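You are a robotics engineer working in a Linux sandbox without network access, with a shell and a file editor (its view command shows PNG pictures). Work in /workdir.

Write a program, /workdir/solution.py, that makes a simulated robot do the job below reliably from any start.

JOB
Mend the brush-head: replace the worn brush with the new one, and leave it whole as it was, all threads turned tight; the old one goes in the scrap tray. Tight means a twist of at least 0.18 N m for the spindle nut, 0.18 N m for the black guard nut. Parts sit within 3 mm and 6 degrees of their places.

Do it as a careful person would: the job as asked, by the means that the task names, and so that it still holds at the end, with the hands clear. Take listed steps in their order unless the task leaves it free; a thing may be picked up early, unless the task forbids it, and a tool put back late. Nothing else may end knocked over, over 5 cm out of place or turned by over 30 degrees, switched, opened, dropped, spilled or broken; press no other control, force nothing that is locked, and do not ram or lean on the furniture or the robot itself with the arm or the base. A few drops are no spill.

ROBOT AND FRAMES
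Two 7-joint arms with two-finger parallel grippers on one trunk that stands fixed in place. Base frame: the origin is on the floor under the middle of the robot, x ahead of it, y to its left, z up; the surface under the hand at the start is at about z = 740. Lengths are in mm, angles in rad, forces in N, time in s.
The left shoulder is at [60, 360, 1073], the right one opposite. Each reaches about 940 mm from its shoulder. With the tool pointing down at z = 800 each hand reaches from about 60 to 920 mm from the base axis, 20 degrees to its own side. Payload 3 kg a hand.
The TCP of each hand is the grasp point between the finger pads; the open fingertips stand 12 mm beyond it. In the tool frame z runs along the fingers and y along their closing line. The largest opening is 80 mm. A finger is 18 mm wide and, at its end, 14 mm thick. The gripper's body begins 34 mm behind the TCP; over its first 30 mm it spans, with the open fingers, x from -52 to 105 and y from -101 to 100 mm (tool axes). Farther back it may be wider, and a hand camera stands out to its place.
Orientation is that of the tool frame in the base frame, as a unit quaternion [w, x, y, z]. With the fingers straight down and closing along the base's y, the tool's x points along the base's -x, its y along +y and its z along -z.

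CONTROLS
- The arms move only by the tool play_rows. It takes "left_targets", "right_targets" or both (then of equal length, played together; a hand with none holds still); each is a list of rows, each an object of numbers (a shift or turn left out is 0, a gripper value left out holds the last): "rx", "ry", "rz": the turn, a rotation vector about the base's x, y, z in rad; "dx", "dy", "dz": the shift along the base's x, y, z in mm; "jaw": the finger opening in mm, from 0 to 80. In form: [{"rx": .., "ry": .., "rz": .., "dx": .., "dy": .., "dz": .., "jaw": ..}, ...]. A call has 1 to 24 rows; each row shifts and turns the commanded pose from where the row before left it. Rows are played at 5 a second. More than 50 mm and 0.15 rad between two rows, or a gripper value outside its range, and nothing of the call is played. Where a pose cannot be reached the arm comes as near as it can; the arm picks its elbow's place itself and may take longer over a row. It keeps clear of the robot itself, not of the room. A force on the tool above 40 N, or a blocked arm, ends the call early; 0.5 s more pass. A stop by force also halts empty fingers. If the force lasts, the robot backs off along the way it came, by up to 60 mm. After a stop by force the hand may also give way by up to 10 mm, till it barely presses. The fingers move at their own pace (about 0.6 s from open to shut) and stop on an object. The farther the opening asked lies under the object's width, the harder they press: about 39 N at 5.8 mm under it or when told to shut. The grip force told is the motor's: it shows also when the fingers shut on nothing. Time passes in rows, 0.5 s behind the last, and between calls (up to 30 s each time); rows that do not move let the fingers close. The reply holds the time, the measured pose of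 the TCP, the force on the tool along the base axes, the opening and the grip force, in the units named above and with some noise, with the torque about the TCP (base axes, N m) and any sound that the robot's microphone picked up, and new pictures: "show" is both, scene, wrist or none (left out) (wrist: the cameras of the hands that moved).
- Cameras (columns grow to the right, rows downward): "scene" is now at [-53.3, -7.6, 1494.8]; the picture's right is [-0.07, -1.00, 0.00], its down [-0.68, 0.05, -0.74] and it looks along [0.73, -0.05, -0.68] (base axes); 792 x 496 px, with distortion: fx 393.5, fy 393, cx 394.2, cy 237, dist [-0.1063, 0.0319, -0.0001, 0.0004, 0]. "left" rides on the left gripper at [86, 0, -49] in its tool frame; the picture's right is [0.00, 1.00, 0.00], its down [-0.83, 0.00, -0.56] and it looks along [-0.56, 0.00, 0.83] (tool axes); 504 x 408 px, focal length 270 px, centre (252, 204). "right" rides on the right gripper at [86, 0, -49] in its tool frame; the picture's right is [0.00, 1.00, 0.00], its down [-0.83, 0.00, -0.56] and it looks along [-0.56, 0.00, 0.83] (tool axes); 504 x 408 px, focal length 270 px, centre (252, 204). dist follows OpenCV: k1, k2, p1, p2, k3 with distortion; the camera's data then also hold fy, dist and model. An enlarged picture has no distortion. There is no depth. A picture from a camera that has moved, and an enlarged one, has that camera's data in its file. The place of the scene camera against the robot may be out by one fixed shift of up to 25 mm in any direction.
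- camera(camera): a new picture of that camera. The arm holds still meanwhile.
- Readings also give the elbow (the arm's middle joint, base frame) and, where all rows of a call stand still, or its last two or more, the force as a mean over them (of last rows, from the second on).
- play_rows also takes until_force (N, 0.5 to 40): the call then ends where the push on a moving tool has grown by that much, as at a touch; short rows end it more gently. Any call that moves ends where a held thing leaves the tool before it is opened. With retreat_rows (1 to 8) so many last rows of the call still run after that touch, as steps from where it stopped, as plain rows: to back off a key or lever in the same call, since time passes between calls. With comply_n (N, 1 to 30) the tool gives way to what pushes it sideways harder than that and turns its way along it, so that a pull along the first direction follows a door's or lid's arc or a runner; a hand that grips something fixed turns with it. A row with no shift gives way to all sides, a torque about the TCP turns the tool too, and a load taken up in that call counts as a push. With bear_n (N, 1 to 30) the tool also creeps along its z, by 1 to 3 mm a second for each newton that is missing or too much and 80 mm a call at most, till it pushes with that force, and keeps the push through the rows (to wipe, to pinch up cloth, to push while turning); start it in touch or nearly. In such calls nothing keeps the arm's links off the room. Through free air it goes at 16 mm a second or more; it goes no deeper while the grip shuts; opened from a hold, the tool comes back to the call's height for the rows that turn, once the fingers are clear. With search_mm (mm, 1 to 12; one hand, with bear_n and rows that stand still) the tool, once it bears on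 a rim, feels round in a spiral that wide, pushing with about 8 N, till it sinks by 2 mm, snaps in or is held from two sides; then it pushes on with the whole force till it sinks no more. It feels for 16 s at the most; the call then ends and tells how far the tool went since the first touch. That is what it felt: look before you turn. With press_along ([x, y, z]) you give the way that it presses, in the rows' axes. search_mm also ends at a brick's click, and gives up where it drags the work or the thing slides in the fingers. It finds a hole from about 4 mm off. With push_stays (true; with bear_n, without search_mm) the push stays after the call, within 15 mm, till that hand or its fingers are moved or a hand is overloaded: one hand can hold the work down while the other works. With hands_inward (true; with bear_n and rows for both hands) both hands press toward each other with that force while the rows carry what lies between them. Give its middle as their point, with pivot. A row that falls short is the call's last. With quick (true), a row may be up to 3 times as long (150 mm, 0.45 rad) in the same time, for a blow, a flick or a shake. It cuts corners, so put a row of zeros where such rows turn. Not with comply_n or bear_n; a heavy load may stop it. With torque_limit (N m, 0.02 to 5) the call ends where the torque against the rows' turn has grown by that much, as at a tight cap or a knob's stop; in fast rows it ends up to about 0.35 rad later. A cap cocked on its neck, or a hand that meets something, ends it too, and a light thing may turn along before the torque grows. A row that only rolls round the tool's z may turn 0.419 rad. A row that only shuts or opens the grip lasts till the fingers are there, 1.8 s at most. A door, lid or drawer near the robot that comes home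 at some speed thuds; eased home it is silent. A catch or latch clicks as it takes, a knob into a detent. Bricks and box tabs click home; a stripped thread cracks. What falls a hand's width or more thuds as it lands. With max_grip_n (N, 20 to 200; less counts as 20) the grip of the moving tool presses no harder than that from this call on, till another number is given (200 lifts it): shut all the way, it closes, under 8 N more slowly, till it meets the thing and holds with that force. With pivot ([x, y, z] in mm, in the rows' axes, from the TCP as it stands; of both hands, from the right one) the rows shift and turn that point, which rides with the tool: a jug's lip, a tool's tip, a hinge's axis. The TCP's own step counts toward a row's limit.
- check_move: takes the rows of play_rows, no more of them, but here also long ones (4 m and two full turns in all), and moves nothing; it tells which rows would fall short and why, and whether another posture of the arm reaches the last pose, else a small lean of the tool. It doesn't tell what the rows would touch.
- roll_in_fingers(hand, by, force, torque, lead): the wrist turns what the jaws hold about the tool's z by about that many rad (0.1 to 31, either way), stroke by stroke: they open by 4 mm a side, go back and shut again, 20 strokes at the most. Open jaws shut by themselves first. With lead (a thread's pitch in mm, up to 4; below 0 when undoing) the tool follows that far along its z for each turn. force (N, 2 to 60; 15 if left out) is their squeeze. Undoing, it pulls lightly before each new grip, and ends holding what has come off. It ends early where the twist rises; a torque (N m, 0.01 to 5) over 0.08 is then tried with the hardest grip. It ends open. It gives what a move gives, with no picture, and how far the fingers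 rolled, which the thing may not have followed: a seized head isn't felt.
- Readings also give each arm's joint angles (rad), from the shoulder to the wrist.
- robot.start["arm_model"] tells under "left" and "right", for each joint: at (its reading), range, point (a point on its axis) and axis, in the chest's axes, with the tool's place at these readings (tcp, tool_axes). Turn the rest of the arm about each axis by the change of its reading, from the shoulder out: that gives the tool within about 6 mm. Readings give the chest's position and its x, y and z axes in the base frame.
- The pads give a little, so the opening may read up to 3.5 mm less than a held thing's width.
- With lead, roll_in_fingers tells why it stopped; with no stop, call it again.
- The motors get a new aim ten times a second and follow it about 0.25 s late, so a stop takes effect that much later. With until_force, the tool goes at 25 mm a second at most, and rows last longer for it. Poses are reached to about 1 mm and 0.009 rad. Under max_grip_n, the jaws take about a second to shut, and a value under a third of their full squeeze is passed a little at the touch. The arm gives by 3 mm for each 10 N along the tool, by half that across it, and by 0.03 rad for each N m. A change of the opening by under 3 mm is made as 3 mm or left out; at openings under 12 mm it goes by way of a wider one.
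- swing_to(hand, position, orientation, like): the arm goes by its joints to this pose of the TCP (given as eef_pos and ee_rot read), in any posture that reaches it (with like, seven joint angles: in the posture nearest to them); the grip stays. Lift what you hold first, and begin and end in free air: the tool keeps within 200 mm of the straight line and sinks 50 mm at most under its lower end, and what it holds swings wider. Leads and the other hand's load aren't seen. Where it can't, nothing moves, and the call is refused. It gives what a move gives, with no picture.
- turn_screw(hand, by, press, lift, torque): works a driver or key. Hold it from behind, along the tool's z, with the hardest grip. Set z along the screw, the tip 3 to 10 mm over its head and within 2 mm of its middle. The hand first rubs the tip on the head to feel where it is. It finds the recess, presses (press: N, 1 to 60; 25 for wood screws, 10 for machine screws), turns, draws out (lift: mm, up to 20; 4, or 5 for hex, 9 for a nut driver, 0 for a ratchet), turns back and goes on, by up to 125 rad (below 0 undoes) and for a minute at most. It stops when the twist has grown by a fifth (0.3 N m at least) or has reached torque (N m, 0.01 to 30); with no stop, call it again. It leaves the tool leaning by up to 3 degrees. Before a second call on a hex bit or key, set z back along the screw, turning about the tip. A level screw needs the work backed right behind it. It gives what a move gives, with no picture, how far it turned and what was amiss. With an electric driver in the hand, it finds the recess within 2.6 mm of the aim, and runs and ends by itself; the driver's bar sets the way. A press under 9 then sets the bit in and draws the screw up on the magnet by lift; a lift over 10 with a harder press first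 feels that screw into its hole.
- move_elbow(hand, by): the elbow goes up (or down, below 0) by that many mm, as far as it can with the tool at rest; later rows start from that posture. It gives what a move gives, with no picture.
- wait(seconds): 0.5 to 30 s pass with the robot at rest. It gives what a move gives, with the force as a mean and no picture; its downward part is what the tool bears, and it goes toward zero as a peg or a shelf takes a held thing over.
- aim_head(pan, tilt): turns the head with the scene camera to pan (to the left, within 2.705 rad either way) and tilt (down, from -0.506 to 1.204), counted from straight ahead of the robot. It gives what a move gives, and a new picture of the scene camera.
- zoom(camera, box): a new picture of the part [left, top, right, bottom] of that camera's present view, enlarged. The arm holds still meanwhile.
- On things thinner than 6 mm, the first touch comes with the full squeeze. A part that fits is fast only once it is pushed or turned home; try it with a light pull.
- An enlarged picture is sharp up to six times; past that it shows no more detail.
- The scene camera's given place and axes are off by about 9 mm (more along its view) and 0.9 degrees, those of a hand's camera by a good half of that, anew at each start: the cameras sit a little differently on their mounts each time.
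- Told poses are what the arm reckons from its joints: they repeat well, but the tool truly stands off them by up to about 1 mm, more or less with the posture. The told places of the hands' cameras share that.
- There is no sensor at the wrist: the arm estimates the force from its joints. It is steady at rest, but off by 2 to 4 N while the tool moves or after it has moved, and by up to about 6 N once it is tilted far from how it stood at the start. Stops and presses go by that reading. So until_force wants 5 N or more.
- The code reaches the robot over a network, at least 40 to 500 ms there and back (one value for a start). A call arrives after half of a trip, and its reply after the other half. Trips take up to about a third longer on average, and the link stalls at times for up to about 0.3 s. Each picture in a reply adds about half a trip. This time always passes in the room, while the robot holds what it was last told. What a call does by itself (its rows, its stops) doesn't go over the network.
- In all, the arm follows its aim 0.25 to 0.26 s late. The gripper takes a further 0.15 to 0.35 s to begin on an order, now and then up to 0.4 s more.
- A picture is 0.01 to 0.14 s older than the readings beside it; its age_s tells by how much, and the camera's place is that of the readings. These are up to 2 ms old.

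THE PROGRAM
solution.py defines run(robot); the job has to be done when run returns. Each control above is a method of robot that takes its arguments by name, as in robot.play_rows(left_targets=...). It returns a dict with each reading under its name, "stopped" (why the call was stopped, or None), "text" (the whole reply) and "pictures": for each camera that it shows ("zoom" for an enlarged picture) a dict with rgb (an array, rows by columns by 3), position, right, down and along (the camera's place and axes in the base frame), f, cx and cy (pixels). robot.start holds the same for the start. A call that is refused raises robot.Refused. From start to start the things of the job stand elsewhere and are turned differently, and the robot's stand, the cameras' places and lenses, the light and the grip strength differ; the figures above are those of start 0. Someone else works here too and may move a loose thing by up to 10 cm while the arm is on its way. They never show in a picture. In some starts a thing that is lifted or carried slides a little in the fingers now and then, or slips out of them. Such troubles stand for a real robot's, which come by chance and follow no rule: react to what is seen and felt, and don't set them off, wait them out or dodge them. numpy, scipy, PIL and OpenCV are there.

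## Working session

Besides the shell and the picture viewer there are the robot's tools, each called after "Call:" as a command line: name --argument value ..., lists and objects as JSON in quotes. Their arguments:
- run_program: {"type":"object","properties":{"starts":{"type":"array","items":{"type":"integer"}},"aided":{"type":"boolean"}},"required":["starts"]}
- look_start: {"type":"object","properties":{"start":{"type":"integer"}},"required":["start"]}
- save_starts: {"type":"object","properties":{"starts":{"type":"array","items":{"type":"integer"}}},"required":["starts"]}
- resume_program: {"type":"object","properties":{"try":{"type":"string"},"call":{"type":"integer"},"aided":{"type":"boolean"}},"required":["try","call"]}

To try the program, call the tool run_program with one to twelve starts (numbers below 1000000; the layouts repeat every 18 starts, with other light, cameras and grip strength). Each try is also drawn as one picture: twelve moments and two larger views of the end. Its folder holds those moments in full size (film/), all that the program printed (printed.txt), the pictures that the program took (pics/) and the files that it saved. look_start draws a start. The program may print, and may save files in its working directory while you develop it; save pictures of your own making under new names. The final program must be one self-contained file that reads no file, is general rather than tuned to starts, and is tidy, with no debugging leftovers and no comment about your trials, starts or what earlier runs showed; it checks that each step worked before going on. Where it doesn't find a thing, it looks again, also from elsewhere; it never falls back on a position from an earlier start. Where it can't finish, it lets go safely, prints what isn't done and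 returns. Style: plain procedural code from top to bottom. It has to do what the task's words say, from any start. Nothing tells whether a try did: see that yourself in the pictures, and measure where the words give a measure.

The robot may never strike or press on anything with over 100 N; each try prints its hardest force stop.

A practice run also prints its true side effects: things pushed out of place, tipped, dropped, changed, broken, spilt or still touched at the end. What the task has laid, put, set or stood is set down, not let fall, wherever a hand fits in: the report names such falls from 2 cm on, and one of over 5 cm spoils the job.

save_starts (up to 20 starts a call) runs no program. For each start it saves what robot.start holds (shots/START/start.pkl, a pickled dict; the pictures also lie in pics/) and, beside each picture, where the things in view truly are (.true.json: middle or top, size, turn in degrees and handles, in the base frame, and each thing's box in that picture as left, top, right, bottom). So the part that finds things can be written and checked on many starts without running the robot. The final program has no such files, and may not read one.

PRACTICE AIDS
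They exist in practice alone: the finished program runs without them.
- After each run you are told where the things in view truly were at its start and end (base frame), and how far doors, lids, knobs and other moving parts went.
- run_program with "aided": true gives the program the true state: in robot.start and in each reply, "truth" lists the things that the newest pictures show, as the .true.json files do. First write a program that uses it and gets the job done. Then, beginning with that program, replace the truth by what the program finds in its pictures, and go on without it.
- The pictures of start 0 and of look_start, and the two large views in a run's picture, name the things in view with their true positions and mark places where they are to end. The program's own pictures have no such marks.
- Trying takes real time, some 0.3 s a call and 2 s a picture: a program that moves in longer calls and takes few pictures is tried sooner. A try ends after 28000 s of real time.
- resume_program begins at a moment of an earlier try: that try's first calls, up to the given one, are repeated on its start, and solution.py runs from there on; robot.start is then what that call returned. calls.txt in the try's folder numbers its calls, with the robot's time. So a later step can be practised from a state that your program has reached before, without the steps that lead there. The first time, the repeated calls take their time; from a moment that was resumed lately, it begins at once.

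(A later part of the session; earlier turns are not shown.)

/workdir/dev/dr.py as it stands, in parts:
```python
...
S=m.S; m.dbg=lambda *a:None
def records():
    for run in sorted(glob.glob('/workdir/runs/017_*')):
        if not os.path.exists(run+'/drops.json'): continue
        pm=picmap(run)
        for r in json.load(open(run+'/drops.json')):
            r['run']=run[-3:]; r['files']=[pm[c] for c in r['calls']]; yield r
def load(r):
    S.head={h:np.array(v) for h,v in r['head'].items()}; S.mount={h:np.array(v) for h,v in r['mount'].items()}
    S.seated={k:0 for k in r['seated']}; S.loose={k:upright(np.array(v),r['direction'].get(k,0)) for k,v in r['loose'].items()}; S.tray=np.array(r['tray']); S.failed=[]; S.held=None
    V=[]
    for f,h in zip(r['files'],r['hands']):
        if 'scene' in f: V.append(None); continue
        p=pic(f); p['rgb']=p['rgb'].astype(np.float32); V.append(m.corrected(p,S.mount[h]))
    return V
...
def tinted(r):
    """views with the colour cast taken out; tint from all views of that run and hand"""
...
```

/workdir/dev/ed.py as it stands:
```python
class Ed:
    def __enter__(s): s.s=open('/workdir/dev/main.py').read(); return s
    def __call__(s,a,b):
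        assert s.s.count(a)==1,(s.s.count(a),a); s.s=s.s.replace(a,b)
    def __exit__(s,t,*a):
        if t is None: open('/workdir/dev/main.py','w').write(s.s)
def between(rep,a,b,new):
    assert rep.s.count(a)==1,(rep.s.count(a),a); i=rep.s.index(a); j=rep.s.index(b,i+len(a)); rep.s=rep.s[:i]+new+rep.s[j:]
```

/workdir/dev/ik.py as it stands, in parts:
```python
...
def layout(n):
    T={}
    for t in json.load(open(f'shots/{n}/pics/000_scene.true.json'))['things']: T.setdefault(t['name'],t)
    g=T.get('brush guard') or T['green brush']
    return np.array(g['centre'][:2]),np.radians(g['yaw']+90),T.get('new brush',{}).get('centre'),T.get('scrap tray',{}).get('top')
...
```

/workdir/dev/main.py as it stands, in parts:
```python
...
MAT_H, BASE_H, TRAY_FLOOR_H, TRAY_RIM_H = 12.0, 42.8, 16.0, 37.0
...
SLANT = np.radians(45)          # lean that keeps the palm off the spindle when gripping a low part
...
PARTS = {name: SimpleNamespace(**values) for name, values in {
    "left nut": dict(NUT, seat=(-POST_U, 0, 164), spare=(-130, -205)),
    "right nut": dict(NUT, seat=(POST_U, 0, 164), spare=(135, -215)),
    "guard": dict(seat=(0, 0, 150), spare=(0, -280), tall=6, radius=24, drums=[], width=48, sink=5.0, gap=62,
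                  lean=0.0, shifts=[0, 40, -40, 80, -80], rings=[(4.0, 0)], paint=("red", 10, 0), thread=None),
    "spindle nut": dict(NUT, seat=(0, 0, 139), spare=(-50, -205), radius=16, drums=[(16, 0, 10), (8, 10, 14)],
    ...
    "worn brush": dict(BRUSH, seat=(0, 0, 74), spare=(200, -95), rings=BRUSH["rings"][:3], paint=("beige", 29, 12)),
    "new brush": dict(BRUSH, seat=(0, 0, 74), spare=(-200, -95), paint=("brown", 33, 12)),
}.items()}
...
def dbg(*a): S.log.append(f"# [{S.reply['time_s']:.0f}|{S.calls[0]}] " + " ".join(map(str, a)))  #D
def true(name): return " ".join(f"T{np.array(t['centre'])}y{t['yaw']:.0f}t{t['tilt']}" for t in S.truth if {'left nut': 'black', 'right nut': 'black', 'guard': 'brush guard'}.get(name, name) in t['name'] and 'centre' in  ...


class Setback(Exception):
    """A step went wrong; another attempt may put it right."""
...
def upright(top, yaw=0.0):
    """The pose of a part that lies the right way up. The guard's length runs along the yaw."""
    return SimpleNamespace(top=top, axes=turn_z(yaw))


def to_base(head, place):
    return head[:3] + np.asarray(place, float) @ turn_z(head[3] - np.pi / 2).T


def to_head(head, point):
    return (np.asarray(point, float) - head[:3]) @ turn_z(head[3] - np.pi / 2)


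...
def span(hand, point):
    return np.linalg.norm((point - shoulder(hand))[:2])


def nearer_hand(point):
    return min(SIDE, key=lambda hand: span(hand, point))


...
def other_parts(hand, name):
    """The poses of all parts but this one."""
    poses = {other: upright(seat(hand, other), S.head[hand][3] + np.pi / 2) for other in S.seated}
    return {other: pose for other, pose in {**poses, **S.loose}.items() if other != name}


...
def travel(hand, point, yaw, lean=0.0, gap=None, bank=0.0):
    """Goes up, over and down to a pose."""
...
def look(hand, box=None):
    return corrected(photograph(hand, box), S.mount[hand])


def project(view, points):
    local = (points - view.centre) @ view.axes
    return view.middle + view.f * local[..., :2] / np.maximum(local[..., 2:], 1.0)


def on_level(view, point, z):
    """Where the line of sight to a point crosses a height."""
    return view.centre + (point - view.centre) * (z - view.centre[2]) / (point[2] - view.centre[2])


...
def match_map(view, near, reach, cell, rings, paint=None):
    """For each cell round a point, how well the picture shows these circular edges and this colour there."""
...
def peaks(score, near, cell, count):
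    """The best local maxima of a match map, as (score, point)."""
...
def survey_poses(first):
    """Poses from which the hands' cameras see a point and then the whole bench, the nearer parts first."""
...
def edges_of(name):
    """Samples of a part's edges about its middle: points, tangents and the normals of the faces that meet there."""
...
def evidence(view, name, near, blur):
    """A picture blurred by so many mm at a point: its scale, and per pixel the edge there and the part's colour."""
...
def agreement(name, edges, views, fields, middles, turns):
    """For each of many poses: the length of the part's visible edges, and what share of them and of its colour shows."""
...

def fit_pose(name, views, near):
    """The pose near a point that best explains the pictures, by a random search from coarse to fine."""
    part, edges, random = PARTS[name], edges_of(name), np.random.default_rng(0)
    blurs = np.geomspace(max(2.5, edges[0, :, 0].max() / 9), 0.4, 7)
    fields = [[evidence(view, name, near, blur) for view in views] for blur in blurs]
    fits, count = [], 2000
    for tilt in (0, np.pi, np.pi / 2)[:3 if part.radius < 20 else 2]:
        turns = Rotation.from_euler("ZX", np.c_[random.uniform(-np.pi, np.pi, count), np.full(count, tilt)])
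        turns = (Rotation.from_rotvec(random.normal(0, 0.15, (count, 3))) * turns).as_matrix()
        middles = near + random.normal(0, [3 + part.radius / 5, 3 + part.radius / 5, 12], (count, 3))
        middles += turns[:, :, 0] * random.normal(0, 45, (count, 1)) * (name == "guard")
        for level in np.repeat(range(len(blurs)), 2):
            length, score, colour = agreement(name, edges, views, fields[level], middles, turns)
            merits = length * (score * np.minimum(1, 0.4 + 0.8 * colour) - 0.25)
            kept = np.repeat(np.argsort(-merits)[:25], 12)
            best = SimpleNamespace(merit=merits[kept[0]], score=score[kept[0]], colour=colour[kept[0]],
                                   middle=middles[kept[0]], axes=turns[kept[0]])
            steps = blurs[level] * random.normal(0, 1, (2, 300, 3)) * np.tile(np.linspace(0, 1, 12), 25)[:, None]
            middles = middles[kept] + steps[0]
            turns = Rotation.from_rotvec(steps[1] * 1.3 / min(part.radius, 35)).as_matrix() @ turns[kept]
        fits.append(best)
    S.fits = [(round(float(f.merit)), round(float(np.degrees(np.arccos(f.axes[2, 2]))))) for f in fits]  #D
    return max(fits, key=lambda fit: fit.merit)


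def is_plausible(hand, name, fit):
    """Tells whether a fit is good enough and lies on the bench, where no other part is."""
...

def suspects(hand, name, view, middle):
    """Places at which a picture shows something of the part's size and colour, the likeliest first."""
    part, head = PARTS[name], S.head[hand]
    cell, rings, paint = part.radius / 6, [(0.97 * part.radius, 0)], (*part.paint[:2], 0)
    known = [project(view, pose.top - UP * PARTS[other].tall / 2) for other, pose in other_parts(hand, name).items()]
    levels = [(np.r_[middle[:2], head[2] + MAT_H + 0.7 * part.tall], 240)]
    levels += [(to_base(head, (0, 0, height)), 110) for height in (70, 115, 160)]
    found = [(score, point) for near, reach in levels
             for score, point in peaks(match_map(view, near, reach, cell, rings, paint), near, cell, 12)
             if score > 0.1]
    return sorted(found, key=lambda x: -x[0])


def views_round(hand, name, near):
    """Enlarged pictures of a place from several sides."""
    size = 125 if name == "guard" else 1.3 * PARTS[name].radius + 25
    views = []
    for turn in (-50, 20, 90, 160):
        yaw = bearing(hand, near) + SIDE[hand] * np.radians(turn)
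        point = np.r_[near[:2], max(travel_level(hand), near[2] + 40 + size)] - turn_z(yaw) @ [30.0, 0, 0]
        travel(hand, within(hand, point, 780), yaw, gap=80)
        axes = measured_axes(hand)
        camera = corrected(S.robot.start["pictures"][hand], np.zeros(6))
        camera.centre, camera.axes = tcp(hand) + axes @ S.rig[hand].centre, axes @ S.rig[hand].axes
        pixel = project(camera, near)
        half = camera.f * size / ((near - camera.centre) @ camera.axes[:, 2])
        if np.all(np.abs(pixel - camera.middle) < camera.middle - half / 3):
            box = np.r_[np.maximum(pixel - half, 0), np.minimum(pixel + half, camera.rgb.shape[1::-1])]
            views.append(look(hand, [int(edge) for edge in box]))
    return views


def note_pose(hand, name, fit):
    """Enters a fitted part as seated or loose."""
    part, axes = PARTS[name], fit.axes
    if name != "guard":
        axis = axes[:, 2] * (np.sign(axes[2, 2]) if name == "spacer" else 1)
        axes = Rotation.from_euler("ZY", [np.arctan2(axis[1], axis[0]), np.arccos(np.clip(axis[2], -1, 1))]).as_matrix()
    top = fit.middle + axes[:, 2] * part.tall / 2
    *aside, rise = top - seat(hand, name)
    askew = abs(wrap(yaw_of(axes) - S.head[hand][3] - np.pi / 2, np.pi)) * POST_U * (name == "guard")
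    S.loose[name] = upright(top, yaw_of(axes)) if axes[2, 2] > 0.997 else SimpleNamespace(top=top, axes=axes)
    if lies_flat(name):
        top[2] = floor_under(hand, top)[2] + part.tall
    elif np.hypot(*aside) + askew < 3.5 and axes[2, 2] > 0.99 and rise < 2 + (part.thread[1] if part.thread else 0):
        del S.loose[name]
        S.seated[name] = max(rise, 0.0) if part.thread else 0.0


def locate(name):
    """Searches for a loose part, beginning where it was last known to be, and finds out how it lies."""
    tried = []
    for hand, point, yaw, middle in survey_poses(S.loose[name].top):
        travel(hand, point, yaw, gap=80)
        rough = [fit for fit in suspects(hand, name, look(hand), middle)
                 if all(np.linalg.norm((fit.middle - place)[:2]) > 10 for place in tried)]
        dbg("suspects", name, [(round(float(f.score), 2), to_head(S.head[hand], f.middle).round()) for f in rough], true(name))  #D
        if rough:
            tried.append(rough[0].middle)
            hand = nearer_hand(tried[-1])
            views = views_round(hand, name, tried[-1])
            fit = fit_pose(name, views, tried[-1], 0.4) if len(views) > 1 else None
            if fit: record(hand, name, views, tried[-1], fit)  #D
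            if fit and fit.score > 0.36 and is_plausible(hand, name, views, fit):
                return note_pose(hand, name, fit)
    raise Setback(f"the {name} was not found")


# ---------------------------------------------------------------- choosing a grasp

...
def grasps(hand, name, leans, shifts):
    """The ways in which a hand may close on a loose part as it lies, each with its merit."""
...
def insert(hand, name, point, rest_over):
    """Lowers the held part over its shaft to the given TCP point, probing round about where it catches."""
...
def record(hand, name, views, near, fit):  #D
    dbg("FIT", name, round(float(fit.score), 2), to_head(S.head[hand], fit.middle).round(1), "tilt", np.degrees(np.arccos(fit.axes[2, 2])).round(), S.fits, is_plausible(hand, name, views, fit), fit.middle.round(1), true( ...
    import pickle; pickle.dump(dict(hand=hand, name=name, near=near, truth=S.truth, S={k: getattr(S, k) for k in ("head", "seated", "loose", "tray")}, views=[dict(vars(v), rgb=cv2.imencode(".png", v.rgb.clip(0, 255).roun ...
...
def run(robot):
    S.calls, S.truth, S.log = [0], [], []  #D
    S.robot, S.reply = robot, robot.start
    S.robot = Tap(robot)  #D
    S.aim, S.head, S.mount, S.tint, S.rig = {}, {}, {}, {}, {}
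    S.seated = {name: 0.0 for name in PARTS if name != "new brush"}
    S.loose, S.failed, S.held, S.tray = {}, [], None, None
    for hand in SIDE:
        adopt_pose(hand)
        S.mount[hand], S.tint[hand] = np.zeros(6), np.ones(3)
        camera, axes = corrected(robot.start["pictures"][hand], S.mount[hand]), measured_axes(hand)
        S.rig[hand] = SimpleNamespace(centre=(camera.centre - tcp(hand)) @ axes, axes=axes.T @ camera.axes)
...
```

View /tmp/m1.png

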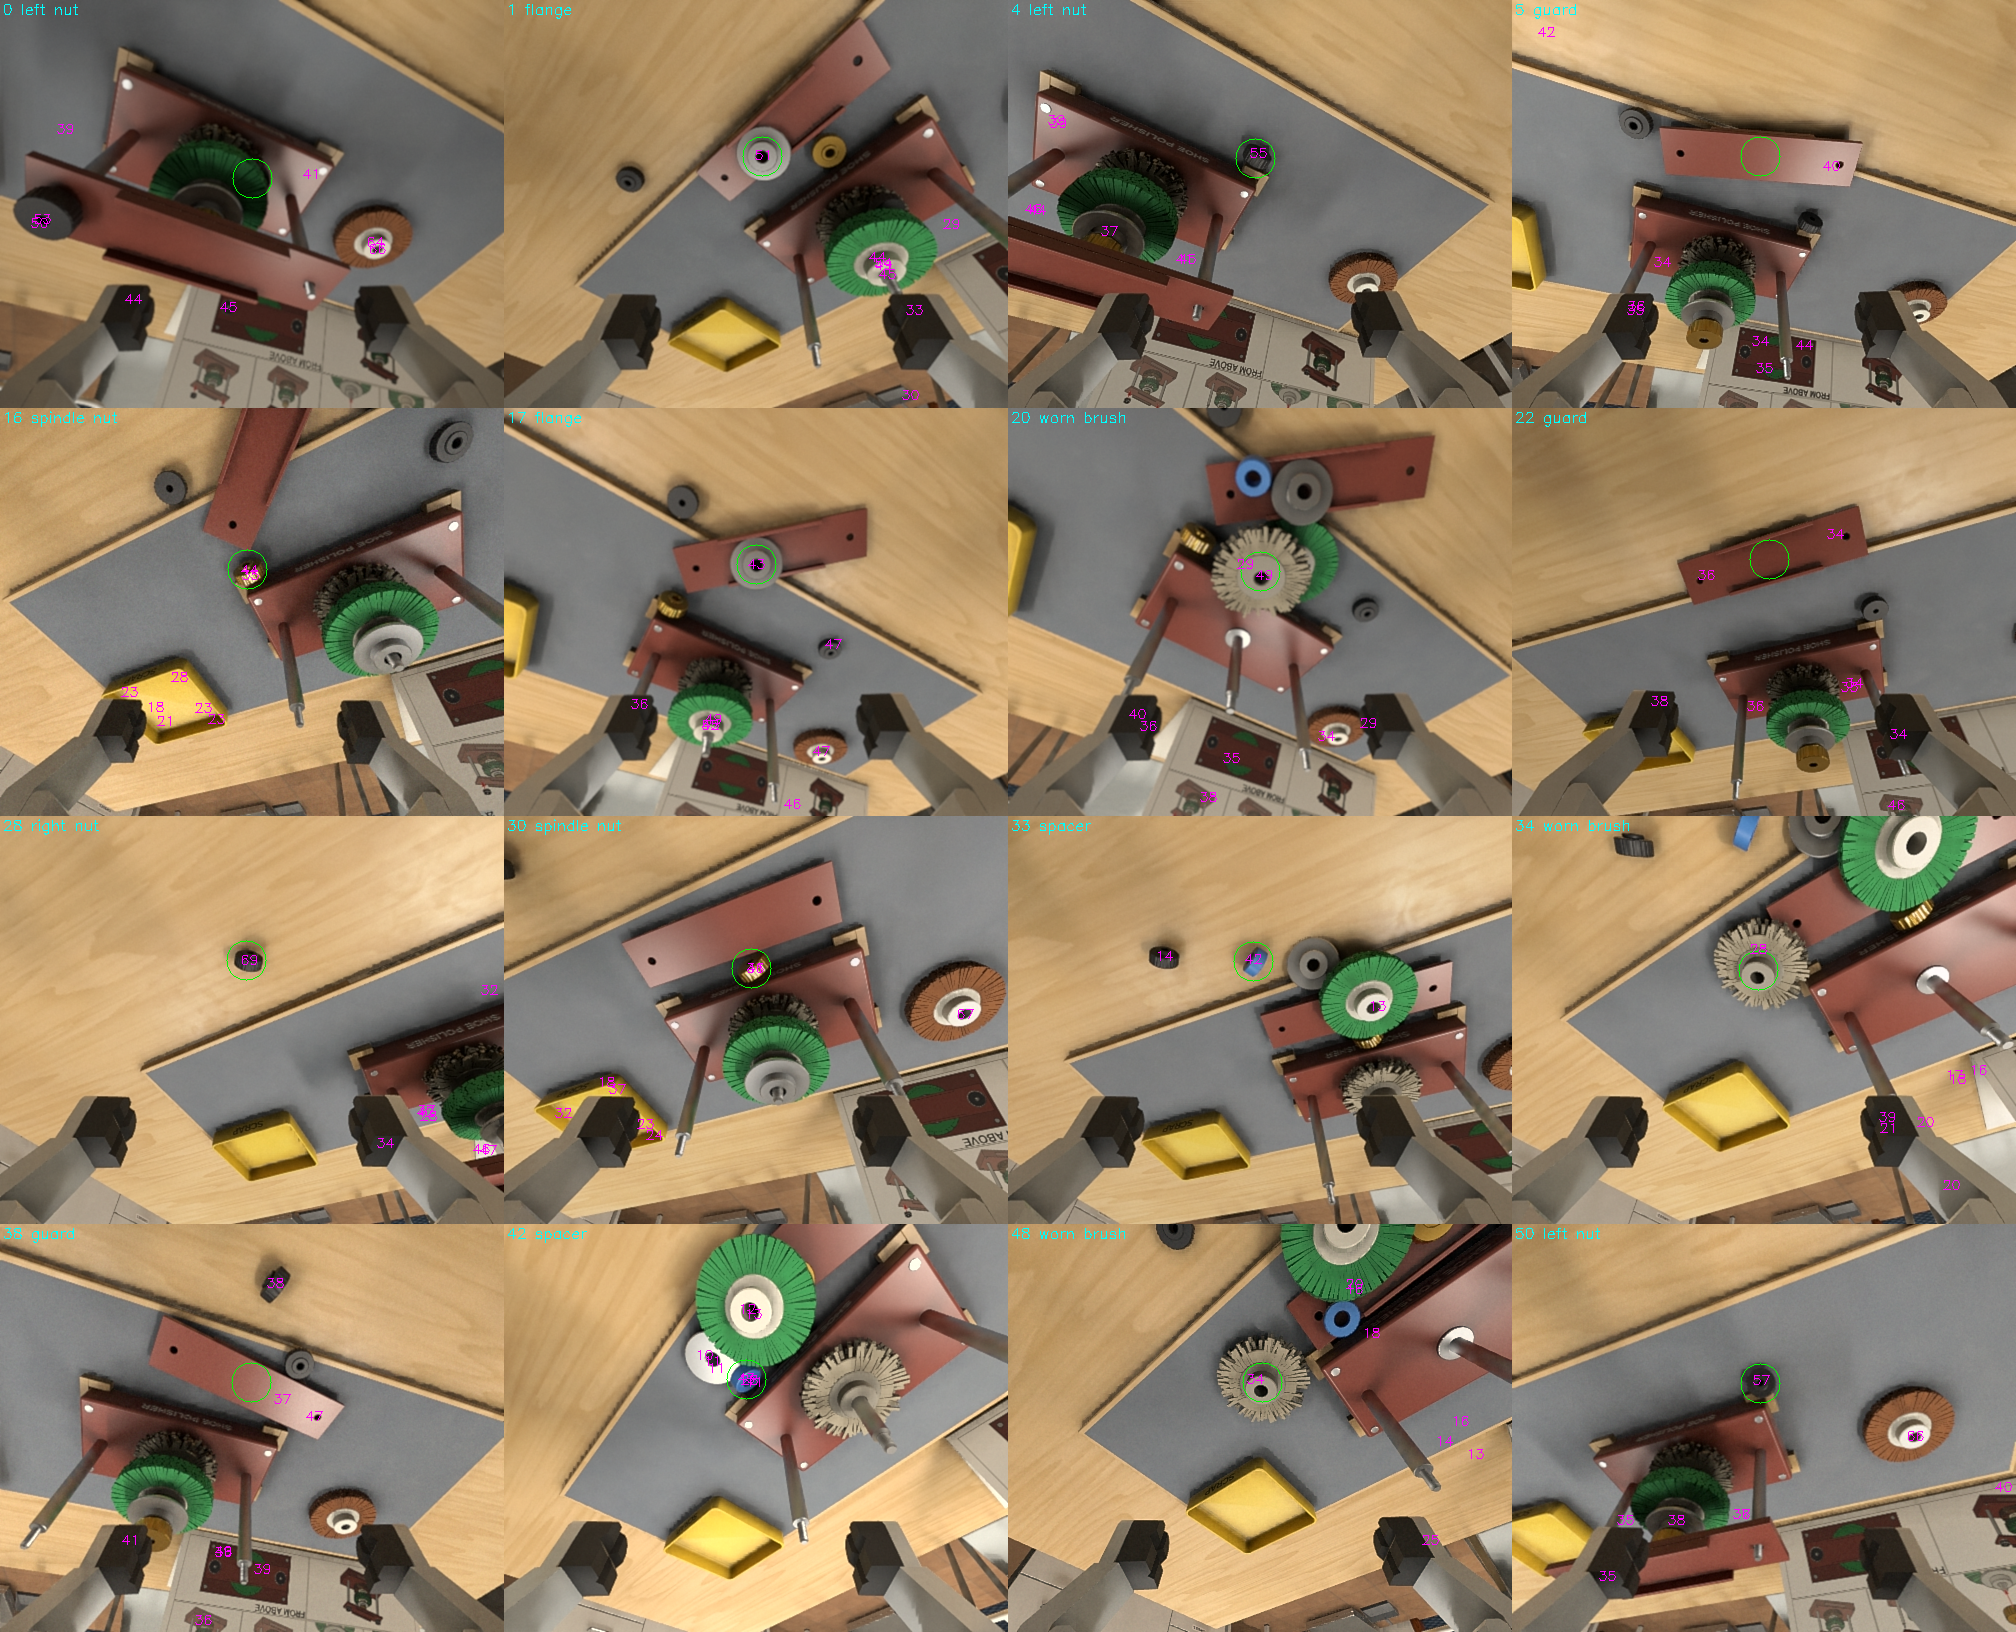

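```bash
cd /workdir/dev; cat > /tmp/e1.py <<'E'
from ed import *
with Ed() as rep:
    between(rep,'def suspects(','def views_round(','''def suspects(hand, name, view, middle):
    """Places at which a picture shows something of the part's size and colour, the likeliest first."""
    part, head = PARTS[name], S.head[hand]
    cell, rings, paint = part.radius / 6, [(0.97 * part.radius, 0)], (*part.paint[:2], 0)
    levels = [(np.r_[middle[:2], head[2] + MAT_H + 0.7 * part.tall], 240, 1.0)]
    levels += [(to_base(head, (0, 0, height)), 110, 0.9) for height in (70, 115, 160)]
    found = []
    for near, reach, weight in levels:
        for score, point in peaks(match_map(view, near, reach, cell, rings, paint), near, cell, 20):
            u, v, h = to_head(head, point)
            explained = any(np.linalg.norm(on_level(view, point, pose.top[2] - 5) - pose.top) < 12
                            for other, pose in other_parts(hand, name).items() if other != "guard")
            above_fingers = project(view, point)[1] < 1.33 * view.middle[1]
            if score > 0.2 and above_fingers and (abs(v) < 65 if h > 60 else v < 180 or u > 40):
                found.append((score * weight - 0.25 * explained - np.hypot(*(point - S.loose[name].top)[:2]) / 1000,
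                              point))
    return sorted(found, key=lambda entry: -entry[0])


''')
    rep("random.normal(0, 45, (count, 1))","random.uniform(-80, 80, (count, 1))")
E
PYTHONPATH=. python /tmp/e1.py
cat > t2.py <<'E'
from dr import *
import time
rng=np.random.default_rng(0)
for i,r in enumerate(records()):
    if i%2!=int(sys.argv[1]): continue
    V=tinted(r); c=np.array(r['truth']['centre'],float); name=r['name']; hand=r['hands'][1]; v=V[1]
    mid=on_level(v,v.centre+v.axes@[0,-.15,1],752); S.loose[name]=upright(c+rng.normal(0,40,3))
    t=time.time(); out=[]; tried=[]
    for s,p in suspects(hand,name,v,mid):
        if any(np.linalg.norm(p-q)<20 for q in tried): continue
        tried.append(p); f=fit_pose(name,V[1:],p); e=np.linalg.norm(f.middle-c)
        out.append(f"{'*' if e<7 else ' '}{s:.2f} s{f.score:.2f} c{f.colour:.2f} e{e:3.0f} {'OK' if is_plausible(hand,name,f) else '--'} t{np.degrees(np.arccos(f.axes[2,2])):3.0f}|")
        if len(tried)==3: break
    print(i,name[:6],f"t{r['truth']['tilt']:3}",*out,flush=True)
E
export OMP_NUM_THREADS=1 OPENBLAS_NUM_THREADS=1; time (python t2.py 0 > /tmp/a0.txt 2>&1 &  python t2.py 1 > /tmp/a1.txt 2>&1; wait); cat /tmp/a0.txt /tmp/a1.txt | sort -n
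```

```text
0 left n t  0  0.32 s0.28 c0.34 e 40 -- t 93|  0.29 s0.37 c0.44 e 59 OK t 49|  0.27 s0.32 c0.50 e102 -- t 87|
1 flange t 11 *0.56 s0.57 c1.00 e  1 OK t 10|  0.25 s0.22 c0.41 e193 -- t136|  0.19 s0.36 c1.00 e 12 -- t  4|
2 green  t 11 *0.55 s0.54 c0.96 e  1 OK t 10|
3 worn b t166 *0.39 s0.42 c0.99 e  1 OK t162|  0.15 s0.54 c0.05 e 83 -- t 22|  0.15 s0.41 c0.18 e 79 -- t 19|
4 left n t 90 *0.49 s0.49 c0.81 e  5 OK t 87|  0.34 s0.30 c0.19 e132 -- t 59|  0.31 s0.21 c0.32 e108 -- t 76|
5 guard t180 *0.35 s0.66 c1.00 e  3 OK t179|  0.21 s0.44 c0.71 e 89 OK t 87| *0.20 s0.64 c1.00 e  2 OK t179|
6 spindl t  0 *0.66 s0.67 c0.92 e  1 OK t  2|
7 flange t  0 *0.70 s0.60 c1.00 e  1 OK t  1|  0.07 s0.28 c0.23 e 55 -- t148|  0.05 s0.37 c0.30 e190 -- t116|
8 green  t179 *0.44 s0.54 c0.94 e  2 OK t174|
9 worn b t176 *0.24 s0.44 c0.99 e  1 OK t177|  0.01 s0.62 c0.11 e155 -- t154|  -0.18 s0.62 c0.11 e155 -- t154|
10 guard t 12  0.34 s0.49 c0.97 e 11 OK t 10|  0.30 s0.38 c0.97 e 19 OK t 20|  0.27 s0.42 c0.97 e 16 OK t  6|
11 spindl t180 *0.61 s0.55 c0.86 e  1 OK t179|
12 flange t 13 *0.47 s0.63 c1.00 e  2 OK t 15|  0.28 s0.24 c0.27 e177 -- t136|  0.24 s0.18 c0.32 e168 -- t152|
13 green  t180 *0.58 s0.57 c0.98 e  2 OK t178|
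14 worn b t  0  0.14 s0.25 c0.74 e149 -- t 23|  0.11 s0.21 c0.69 e129 -- t132|  0.06 s0.40 c0.08 e186 -- t  2|
15 guard t  7 *0.28 s0.63 c1.00 e  5 OK t  7| *0.27 s0.62 c1.00 e  5 OK t  7|  0.23 s0.42 c0.72 e123 OK t 92|
16 spindl t 90 *0.37 s0.45 c0.83 e  1 OK t 91|  0.11 s0.40 c0.75 e180 OK t 55|
17 flange t 17 *0.39 s0.55 c1.00 e  1 OK t 14|  0.13 s0.33 c0.31 e100 -- t107|  0.10 s0.20 c0.38 e149 -- t147|
18 green  t 21 *0.49 s0.51 c0.94 e  0 OK t 19|
19 spacer t166 *0.65 s0.77 c1.00 e  0 OK t166|
20 worn b t178 *0.40 s0.44 c1.00 e  1 OK t175|
21 new br t180 *0.55 s0.57 c0.95 e  1 OK t176|
22 guard t 17 *0.27 s0.64 c0.97 e  4 OK t 16| *0.27 s0.58 c0.97 e  6 OK t  7| *0.17 s0.64 c0.96 e  4 OK t 16|
23 flange t180 *0.72 s0.76 c1.00 e  0 OK t179|  0.19 s0.27 c0.38 e 83 -- t175|  0.17 s0.25 c0.28 e190 -- t144|
24 green  t178 *0.52 s0.56 c0.95 e  2 OK t175|
25 spacer t 90 *0.40 s0.57 c0.99 e  1 OK t 91|
26 new br t180 *0.46 s0.59 c0.95 e  0 OK t177|
27 left n t 90 *0.46 s0.56 c0.75 e  0 OK t 87|  0.05 s0.32 c0.00 e289 -- t 49|  0.01 s0.34 c0.24 e313 -- t 40|
28 right  t 90 *0.68 s0.56 c0.76 e  2 OK t 88|  0.13 s0.31 c0.34 e244 -- t 44|  0.08 s0.38 c0.21 e224 -- t 90|
29 guard t180 *0.37 s0.63 c1.00 e  1 OK t179| *0.36 s0.66 c1.00 e  2 OK t179| *0.26 s0.56 c1.00 e  1 OK t177|
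30 spindl t 90 *0.43 s0.31 c0.48 e  7 -- t113|  0.22 s0.42 c0.43 e214 -- t  2|
31 flange t 19 *0.35 s0.55 c0.99 e  3 OK t 22|  0.07 s0.31 c0.22 e196 -- t111|
32 green  t  0 *0.41 s0.56 c1.00 e  3 OK t  1|
33 spacer t 90 *0.32 s0.66 c0.86 e  3 OK t 91|
34 worn b t 11 *0.31 s0.46 c0.99 e  3 OK t 14|
35 left n t 90 *0.52 s0.55 c0.76 e  1 OK t 91|  0.01 s0.40 c0.27 e213 -- t 63|  -0.03 s0.29 c0.11 e194 -- t107|
36 right  t  0  0.28 s0.25 c0.34 e 40 -- t 26|  0.26 s0.28 c0.44 e238 -- t 70|  0.25 s0.36 c0.25 e134 -- t 50|
37 right  t 90 *0.44 s0.56 c0.75 e  1 OK t 88|  0.07 s0.56 c0.97 e 75 -- t179|  -0.03 s0.34 c0.22 e220 -- t 68|
38 guard t180 *0.37 s0.52 c1.00 e  3 OK t  0| *0.29 s0.65 c1.00 e  3 OK t179| *0.28 s0.65 c1.00 e  3 OK t179|
39 spindl t180 *0.65 s0.52 c0.91 e  2 OK t175|
40 flange t169 *0.72 s0.79 c1.00 e  2 OK t169|  0.23 s0.24 c0.55 e165 -- t147|  0.17 s0.27 c0.39 e161 -- t146|
41 green  t 11 *0.52 s0.53 c0.96 e  2 OK t 10|
42 spacer t 44 *0.40 s0.63 c0.99 e  4 OK t139|
43 guard t 12 *0.28 s0.66 c0.99 e  5 OK t 11|  0.26 s0.50 c0.99 e 12 OK t 10|  0.20 s0.34 c0.75 e 61 -- t109|
44 spindl t168 *0.60 s0.52 c0.95 e  1 OK t172|
45 flange t 14 *0.37 s0.55 c1.00 e  1 OK t 17|  0.22 s0.21 c0.17 e225 -- t150|  0.17 s0.36 c0.21 e197 -- t108|
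46 green  t 16 *0.50 s0.53 c0.95 e  1 OK t 15|
47 spacer t 12 *0.59 s0.71 c0.98 e  0 OK t169|
48 worn b t  7 *0.24 s0.45 c1.00 e  1 OK t  5|
49 new br t180 *0.57 s0.57 c0.98 e  2 OK t177|
50 left n t148 *0.52 s0.48 c0.84 e  1 OK t154|  0.17 s0.39 c0.71 e167 -- t 11|  0.14 s0.34 c0.72 e 10 -- t 24|
51 spindl t  0 *0.65 s0.62 c0.99 e  1 OK t  2|  -0.06 s0.31 c0.17 e254 -- t 39|
52 green  t  0 *0.47 s0.56 c0.98 e  1 OK t  3|
53 spacer t  0  0.58 s0.32 c0.24 e 60 -- t 89| *0.45 s0.63 c0.90 e  1 OK t  4|  0.24 s0.31 c0.46 e 24 -- t 76|
54 worn b t180 *0.40 s0.43 c0.98 e  2 OK t176| *0.28 s0.42 c0.98 e  1 OK t178|  0.16 s0.56 c0.12 e 87 -- t  1|
55 new br t180 *0.54 s0.57 c0.95 e  2 OK t173|
real	2m44.155s
user	4m50.871s
sys	0m4.016s
```

```bash
cd /workdir/dev; cat > /tmp/e1.py <<'E'
from ed import *
with Ed() as rep:
    between(rep,'def fit_pose(','def suspects(','''def refine(name, views, levels, middles, turns):
    """The best pose that a random search from coarse to fine finds from these starting poses."""
    edges = edges_of(name)
    for blur, fields in levels:
        for _ in range(2):
            length, score, colour = agreement(name, edges, views, fields, middles, turns)
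            merits = length * (score * np.minimum(1, 0.4 + 0.8 * colour) - 0.25)
            kept = np.repeat(np.argsort(-merits)[:25], 12)
            best = SimpleNamespace(merit=merits[kept[0]], quality=(score * colour)[kept[0]],
                                   middle=middles[kept[0]], axes=turns[kept[0]])
            steps = blur * S.random.normal(0, 1, (2, 300, 3)) * np.tile(np.linspace(0, 1, 12), 25)[:, None]
            middles = middles[kept] + steps[0]
            levers = np.sqrt((edges[0] ** 2).sum(1).mean() - (edges[0] ** 2).mean(0))
            turns = turns[kept] @ Rotation.from_rotvec(steps[1] / levers).as_matrix()
    return best


def fit_pose(name, views, near):
    """The pose near a point that best explains the pictures; the part may lie either way up or on its side."""
    part, random, count = PARTS[name], S.random, 2000
    levels = [(blur, [evidence(view, name, near, blur) for view in views])
              for blur in np.geomspace(max(2.5, edges_of(name)[0].max() / 9), 0.4, 7)]
    fits = []
    for tilt in (0, np.pi, np.pi / 2 if part.radius < 20 else 0.3):
        turns = Rotation.from_euler("ZX", np.c_[random.uniform(-np.pi, np.pi, count), np.full(count, tilt)])
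        turns = (Rotation.from_rotvec(random.normal(0, 0.15, (count, 3))) * turns).as_matrix()
        middles = near + random.normal(0, [3 + part.radius / 5, 3 + part.radius / 5, 12], (count, 3))
        middles += turns[:, :, 0] * random.uniform(-80, 80, (count, 1)) * (name == "guard")
        fits.append(refine(name, views, levels, middles, turns))
    rough = max(fits, key=lambda fit: fit.merit)
    for flip in (1, -1, 1, -1):
        wobble = random.normal(0, [0.2, 0.05, 0.03] if name == "guard" else 0.15, (count // 2, 3))
        turns = rough.axes * [1, flip, flip] @ Rotation.from_rotvec(wobble).as_matrix()
        fits.append(refine(name, views, levels[2:], rough.middle + random.normal(0, [2, 2, 5], wobble.shape), turns))
    S.fits = [(round(float(f.merit)), round(float(np.degrees(np.arccos(f.axes[2, 2]))))) for f in fits]  #D
    return max(fits, key=lambda fit: fit.merit)


def is_plausible(hand, name, fit):
    """Tells whether a fit lies over the bench, where neither the base nor another part is."""
    for other, pose in other_parts(hand, name).items():
        x, y, z = (fit.middle - pose.top) @ pose.axes
        if np.hypot(x, y) < 12 and -PARTS[other].tall < z < 0:
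            return False
    u, v, h = to_head(S.head[hand], fit.middle)
    return h > (BASE_H if abs(u) < 100 and abs(v) < 50 else -3)


''')
    rep('''            explained = any(np.linalg.norm(on_level(view, point, pose.top[2] - 5) - pose.top) < 12
                            for other, pose in other_parts(hand, name).items() if other != "guard")
''','''            if any(np.linalg.norm(on_level(view, point, pose.top[2] - 5) - pose.top) < 12
                   for other, pose in other_parts(hand, name).items() if other != "guard"):
                score /= 2
''')
    rep('''            if score > 0.2 and above_fingers and (abs(v) < 65 if h > 60 else v < 180 or u > 40):
                found.append((score * weight - 0.25 * explained - np.hypot(*(point - S.loose[name].top)[:2]) / 1000,
                              point))
    return sorted(found, key=lambda entry: -entry[0])
''','''            if score > 0.22 and above_fingers and (abs(v) < 65 if h > 60 else v < 180 or u > 40):
                found.append((np.linalg.norm((point - S.loose[name].top)[:2]) / 1000 - score * weight, point))
    return [point for _, point in sorted(found, key=lambda entry: entry[0])]
''')
    between(rep,'def locate(','# ---------------------------------------------------------------- choosing','''def examine(name, near):
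    """Looks closely at a place and fits the part there. Returns the fit, or None if it makes no sense."""
    for _ in range(2):
        hand = nearer_hand(near)
        views = views_round(hand, name, near)
        if len(views) < 2:
            return None
        fit = fit_pose(name, views, near)
        record(hand, name, views, near, fit)  #D
        if fit.quality < 0.2 or np.linalg.norm(fit.middle - near) < 20:
            break
        near = fit.middle
    fit.hand = hand
    return fit if is_plausible(hand, name, fit) else None


def locate(name):
    """Searches for a loose part, beginning where it was last known to be, and finds out how it lies."""
    tried, doubtful = [], []
    for hand, point, yaw, middle in survey_poses(S.loose[name].top):
        travel(hand, point, yaw, gap=80)
        places = suspects(hand, name, look(hand), middle)
        dbg("suspects", name, [to_head(S.head[hand], p).round() for p in places[:4]], true(name))  #D
        for place in places[:3 if len(tried) < 8 else 1]:
            if all(np.linalg.norm(place - other) > 15 for other in tried):
                tried.append(place)
                fit = examine(name, place)
                if fit and fit.quality > 0.35:
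                    return note_pose(name, fit)
                if fit and fit.quality > 0.15:
                    doubtful.append(fit)
    if not doubtful:
        raise Setback(f"the {name} was not found")
    note_pose(name, max(doubtful, key=lambda fit: fit.quality))


''')
    rep('def note_pose(hand, name, fit):','def note_pose(name, fit):')
    rep('part, axes = PARTS[name], fit.axes','part, hand, axes = PARTS[name], fit.hand, fit.axes')
    rep('round(float(fit.score), 2), to_head(S.head[hand], fit.middle).round(1)','round(float(fit.quality), 2), to_head(S.head[hand], fit.middle).round(1)')
    rep('is_plausible(hand, name, views, fit), fit.middle.round(1)','is_plausible(hand, name, fit), fit.middle.round(1)')
    rep("    S.robot, S.reply = robot, robot.start\n","    S.robot, S.reply, S.random = robot, robot.start, np.random.default_rng(0)\n")
E
PYTHONPATH=. python /tmp/e1.py
cat > t2.py <<'E'
from dr import *
import time,pickle
rng=S.random=np.random.default_rng(0)
for i,r in enumerate(records()):
    if i%2!=int(sys.argv[1]): continue
    V=tinted(r); c=np.array(r['truth']['centre'],float); name=r['name']; hand=r['hands'][1]; v=V[1]
    mid=on_level(v,v.centre+v.axes@[0,-.15,1],752); S.loose[name]=upright(c+rng.normal(0,40,3))
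    t=time.time(); out=[]; tried=[]
    for p in suspects(hand,name,v,mid)[:3]:
        f=fit_pose(name,V[1:],p); e=np.linalg.norm(f.middle+f.axes[:,2]*4*(name=='guard')-c)
        out.append(f"{'*' if e<7 else ' '}q{f.quality:.2f} e{e:3.0f} {'OK' if is_plausible(hand,name,f) else '--'} t{np.degrees(np.arccos(f.axes[2,2])):3.0f}|")
        if f.quality>.35 and is_plausible(hand,name,f): f.hand=hand; pickle.dump(f,open(f'/tmp/fit{i}.pkl','wb')); break
    print(i,name[:6],f"t{r['truth']['tilt']:3}",*out,[a for a,b in S.fits],round(time.time()-t),flush=True)
E
export OMP_NUM_THREADS=1 OPENBLAS_NUM_THREADS=1; time (python t2.py 0 > /tmp/a0.txt 2>&1 &  python t2.py 1 > /tmp/a1.txt 2>&1; wait); cat /tmp/a0.txt /tmp/a1.txt | sort -n
```

```text
0 left n t  0  q0.09 e 40 OK t 91|  q0.16 e 59 OK t 49|  q0.17 e102 OK t 86| [-5, 0, -2, 1, -4, 1, -6] 13
1 flange t 11 *q0.57 e  1 OK t  8| [76, 47, 76, 76, 48, 76, 47] 4
2 green  t 11 *q0.52 e  1 OK t 10| [83, 38, 84, 83, 37, 83, 35] 5
3 worn b t166 *q0.42 e  1 OK t165| [6, 34, 7, 34, 9, 35, 9] 5
4 left n t 90 *q0.40 e  5 OK t 87| [9, 28, 36, 36, 28, 36, 28] 4
5 guard t180 *q0.67 e  2 OK t179| [52, 184, 160, 184, 168, 185, 169] 5
6 spindl t  0 *q0.62 e  1 OK t  3| [64, 38, 57, 64, 38, 64, 38] 4
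7 flange t  0 *q0.60 e  1 OK t  0| [83, 47, 83, 83, 46, 83, 47] 4
8 green  t179 *q0.50 e  2 OK t173| [21, 59, 21, 59, 20, 59, 22] 5
9 worn b t176 *q0.44 e  2 OK t177| [11, 40, 8, 39, 9, 39, 10] 5
10 guard t 12 *q0.63 e  1 OK t 11| [244, 137, 245, 245, 138, 246, 138] 5
11 spindl t180 *q0.47 e  1 OK t179| [63, 73, 61, 73, 63, 73, 63] 4
12 flange t 13 *q0.63 e  2 OK t 15| [90, 51, 90, 90, 51, 90, 51] 4
13 green  t180 *q0.56 e  2 OK t178| [32, 66, 32, 66, 31, 64, 32] 5
14 worn b t  0  q0.17 e134 OK t130|  q0.17 e126 OK t119|  q0.06 e186 -- t 64| [-18, -20, -13, -13, -16, -13, -16] 15
15 guard t  7 *q0.63 e  1 OK t  7| [234, 156, 240, 240, 157, 240, 157] 4
16 spindl t 90 *q0.37 e  1 OK t 91| [12, 8, 30, 30, 28, 30, 28] 4
17 flange t 17 *q0.55 e  1 OK t 14| [71, 42, 71, 71, 42, 71, 42] 4
18 green  t 21 *q0.48 e  0 OK t 19| [72, 33, 73, 73, 34, 73, 34] 5
19 spacer t166 *q0.77 e  0 OK t167| [77, 77, 77, 77, 77, 78, 77] 3
20 worn b t178 *q0.44 e  2 OK t179| [11, 39, 12, 39, 10, 38, 11] 5
21 new br t180 *q0.54 e  1 OK t176| [29, 67, 31, 67, 29, 68, 32] 5
22 guard t 17 *q0.63 e  1 OK t 16| [250, 152, 248, 250, 152, 249, 152] 5
23 flange t180 *q0.76 e  0 OK t179| [23, 76, 23, 76, 23, 76, 24] 4
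24 green  t178 *q0.54 e  1 OK t175| [27, 63, 28, 64, 27, 64, 28] 5
25 spacer t 90 *q0.56 e  1 OK t 90| [15, 16, 35, 34, 34, 34, 34] 3
26 new br t180 *q0.56 e  1 OK t177| [29, 70, 29, 70, 29, 70, 29] 5
27 left n t 90 *q0.43 e  0 OK t 87| [47, 46, 47, 47, 36, 47, 36] 4
28 right  t 90 *q0.43 e  3 OK t 88| [8, 44, 44, 44, 30, 44, 30] 4
29 guard t180 *q0.54 e  5 OK t  2| [180, 180, 180, 182, 180, 182, 180] 5
30 spindl t 90  q0.18 e 12 OK t 69|  q0.18 e214 -- t  2| [10, -1, -6, 10, -15, 10, -14] 9
31 flange t 19 *q0.55 e  3 OK t 22| [70, 37, 70, 70, 36, 70, 37] 4
32 green  t  0 *q0.56 e  2 OK t  1| [90, 32, 89, 89, 32, 89, 31] 5
33 spacer t 90 *q0.56 e  3 OK t 89| [10, 10, 45, 45, 45, 45, 45] 3
34 worn b t 11 *q0.46 e  3 OK t 12| [59, 22, 60, 59, 22, 61, 22] 5
35 left n t 90 *q0.42 e  1 OK t 91| [43, 45, 45, 45, 34, 45, 34] 4
36 right  t  0  q0.11 e172 OK t 76|  q0.13 e185 OK t 75|  q0.20 e 55 OK t 26| [-9, -14, -14, 7, -8, 4, -9] 13
37 right  t 90 *q0.42 e  1 OK t 88| [45, 45, 45, 46, 34, 45, 34] 4
38 guard t180 *q0.66 e  1 OK t179| [171, 176, 171, 177, 172, 177, 172] 5
39 spindl t180 *q0.48 e  2 OK t178| [63, 64, 19, 64, 63, 64, 63] 4
40 flange t169 *q0.78 e  2 OK t169| [29, 80, 28, 80, 28, 80, 28] 4
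41 green  t 11 *q0.51 e  2 OK t 10| [80, 36, 80, 80, 36, 79, 36] 5
42 spacer t 44 *q0.62 e  4 OK t 41| [51, 50, 51, 50, 50, 50, 51] 3
43 guard t 12  q0.29 e 35 -- t104| *q0.66 e  2 OK t 12| [252, 135, 249, 253, 141, 253, 141] 9
44 spindl t168 *q0.49 e  1 OK t172| [63, 64, 60, 64, 63, 64, 63] 4
45 flange t 14 *q0.55 e  2 OK t 17| [72, 44, 72, 72, 44, 72, 44] 4
46 green  t 16 *q0.51 e  1 OK t 15| [79, 31, 77, 79, 31, 79, 31] 5
47 spacer t 12 *q0.69 e  0 OK t 11| [68, 68, 68, 68, 68, 67, 69] 3
48 worn b t  7 *q0.46 e  1 OK t  5| [58, 21, 60, 61, 24, 60, 23] 5
49 new br t180 *q0.55 e  2 OK t177| [27, 67, 27, 67, 28, 66, 29] 5
50 left n t148 *q0.40 e  1 OK t155| [40, 53, 30, 53, 40, 53, 39] 4
51 spindl t  0 *q0.62 e  1 OK t  3| [56, 30, 21, 56, 30, 56, 30] 4
52 green  t  0 *q0.55 e  1 OK t  3| [89, 31, 89, 89, 31, 89, 32] 5
53 spacer t  0 *q0.55 e  1 OK t  1| [2, -9, -6, 26, 8, 52, 8] 3
54 worn b t180 *q0.42 e  2 OK t177| [10, 36, 11, 35, 10, 37, 11] 5
55 new br t180 *q0.54 e  2 OK t177| [25, 66, 28, 67, 25, 66, 27] 5
real	2m47.684s
user	4m50.687s
sys	0m2.714s
```

```bash
cd /workdir; cat > /tmp/p.py <<'E'
import sys,time; sys.path.insert(0,'/workdir/dev')
import numpy as np, main as m, ik
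from main import *
m.dbg=lambda *a:None
for n in (10,13,14,17,7):
    c,psi,nb,tr=ik.layout(n)
    head=np.r_[c,740,psi]; S.head={'left':head,'right':head}; S.failed=[]
    S.tray=to_base(head,(279,72,37)); S.seated={}; S.loose={'new brush':upright(np.r_[nb[:2],780])}
    g=sorted(grasps('left','new brush',[SLANT],[0]),key=lambda g:-g.merit)
    print(n,to_head(head,S.loose['new brush'].top),span('left',S.loose['new brush'].top),[(round(x.room,1),round(np.degrees(x.yaw-psi))) for x in g[:6]])
import json
for t in json.load(open(f'shots/10/pics/000_scene.true.json'))['things']: print(t)
E
python /tmp/p.py; grep -n "leaflet" dev/main_v1b.py
```

```text
10 [-175.56   79.99   40.  ] 690.9739503049301 [(np.float64(-2.9), -140), (np.float64(-3.2), -150), (np.float64(-3.5), -130), (np.float64(-3.4), -110), (np.float64(-3.9), -120), (np.float64(-5.3), -170)]
13 [-167.36   15.51   40.  ] 665.3675675895241 [(np.float64(-4.8), -170), (np.float64(-4.1), -140), (np.float64(-5.0), -160), (np.float64(-4.5), -130), (np.float64(-5.7), -150), (np.float64(-6.0), -120)]
14 [-172.64   65.05   40.  ] 707.2481884034769 [(np.float64(-3.6), -170), (np.float64(-3.6), -160), (np.float64(-4.0), -150), (np.float64(-3.5), -110), (np.float64(-4.4), -140), (np.float64(-4.6), -130)]
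17 [-180.47   58.44   40.  ] 715.7108354635969 [(np.float64(-3.5), -170), (np.float64(-3.1), -140), (np.float64(-2.7), -120), (np.float64(-4.6), -160), (np.float64(-4.9), -150), (np.float64(-3.8), -90)]
7 [-298.   26.   40.] 591.0845963142671 [(8.0, -150), (8.0, -140), (8.0, -130), (8.0, -110), (8.0, -100), (8.0, -90)]
{'name': 'new brush', 'centre': [742.0, 249.0, 766.0], 'size': [88.0, 84.0, 28.0], 'yaw': -85.0, 'tilt': 0, 'foot_top_z': [752.0, 780.0], 'box': [291, 237, 326, 264]}
{'name': 'green brush', 'centre': [684.0, 65.0, 840.0], 'size': [88.0, 84.0, 28.0], 'yaw': -83.0, 'tilt': 0, 'foot_top_z': [826.0, 854.0], 'box': [357, 235, 394, 261]}
{'name': 'steel flange', 'centre': [684.0, 65.0, 859.0], 'size': [52.0, 49.0, 11.0], 'yaw': -83.0, 'tilt': 0, 'foot_top_z': [854.0, 865.0], 'box': [364, 236, 386, 247]}
{'name': 'brush guard', 'centre': [684.0, 65.0, 891.0], 'size': [190.0, 48.0, 14.0], 'yaw': -83.0, 'tilt': 0, 'foot_top_z': [884.0, 898.0], 'box': [334, 218, 416, 239]}
{'name': 'spindle nut', 'centre': [684.0, 65.0, 872.0], 'size': [32.0, 32.0, 14.0], 'yaw': -83.0, 'tilt': 0, 'foot_top_z': [865.0, 879.0], 'box': [369, 236, 381, 240]}
{'name': 'black guard nut', 'centre': [675.0, 143.0, 897.0], 'size': [28.0, 28.0, 14.0], 'yaw': -83.0, 'tilt': 0, 'foot_top_z': [890.0, 904.0], 'box': [335, 221, 346, 232]}
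{'name': 'black guard nut', 'centre': [693.0, -12.0, 897.0], 'size': [28.0, 28.0, 14.0], 'yaw': -83.0, 'tilt': 0, 'foot_top_z': [890.0, 904.0], 'box': [402, 218, 414, 229]}
{'name': 'worn brush', 'centre': [684.0, 65.0, 800.0], 'size': [88.0, 84.0, 28.0], 'yaw': -83.0, 'tilt': 0, 'foot_top_z': [786.0, 814.0], 'box': [357, 254, 394, 272]}
{'name': 'scrap tray', 'top': [792.0, -204.0, 756.0], 'size': [124.0, 124.0], 'yaw': -83.0}
{'name': 'polisher gearbox', 'centre': [684.0, 65.0, 826.0], 'size': [200.0, 100.0, 147.0], 'yaw': -83.0, 'tilt': 0, 'foot_top_z': [752.0, 899.0], 'box': [336, 234, 418, 286]}
{'name': 'scrap tray', 'centre': [792.0, -204.0, 764.0], 'size': [130.0, 130.0, 25.0], 'yaw': -83.0, 'tilt': 0, 'foot_top_z': [752.0, 777.0], 'box': [449, 220, 507, 260]}
{'name': 'polisher kit board', 'centre': [689.0, 66.0, 751.0], 'size': [720.0, 300.0, 22.0], 'yaw': -83.0, 'tilt': 0, 'foot_top_z': [740.0, 762.0], 'box': [222, 222, 532, 329]}
```

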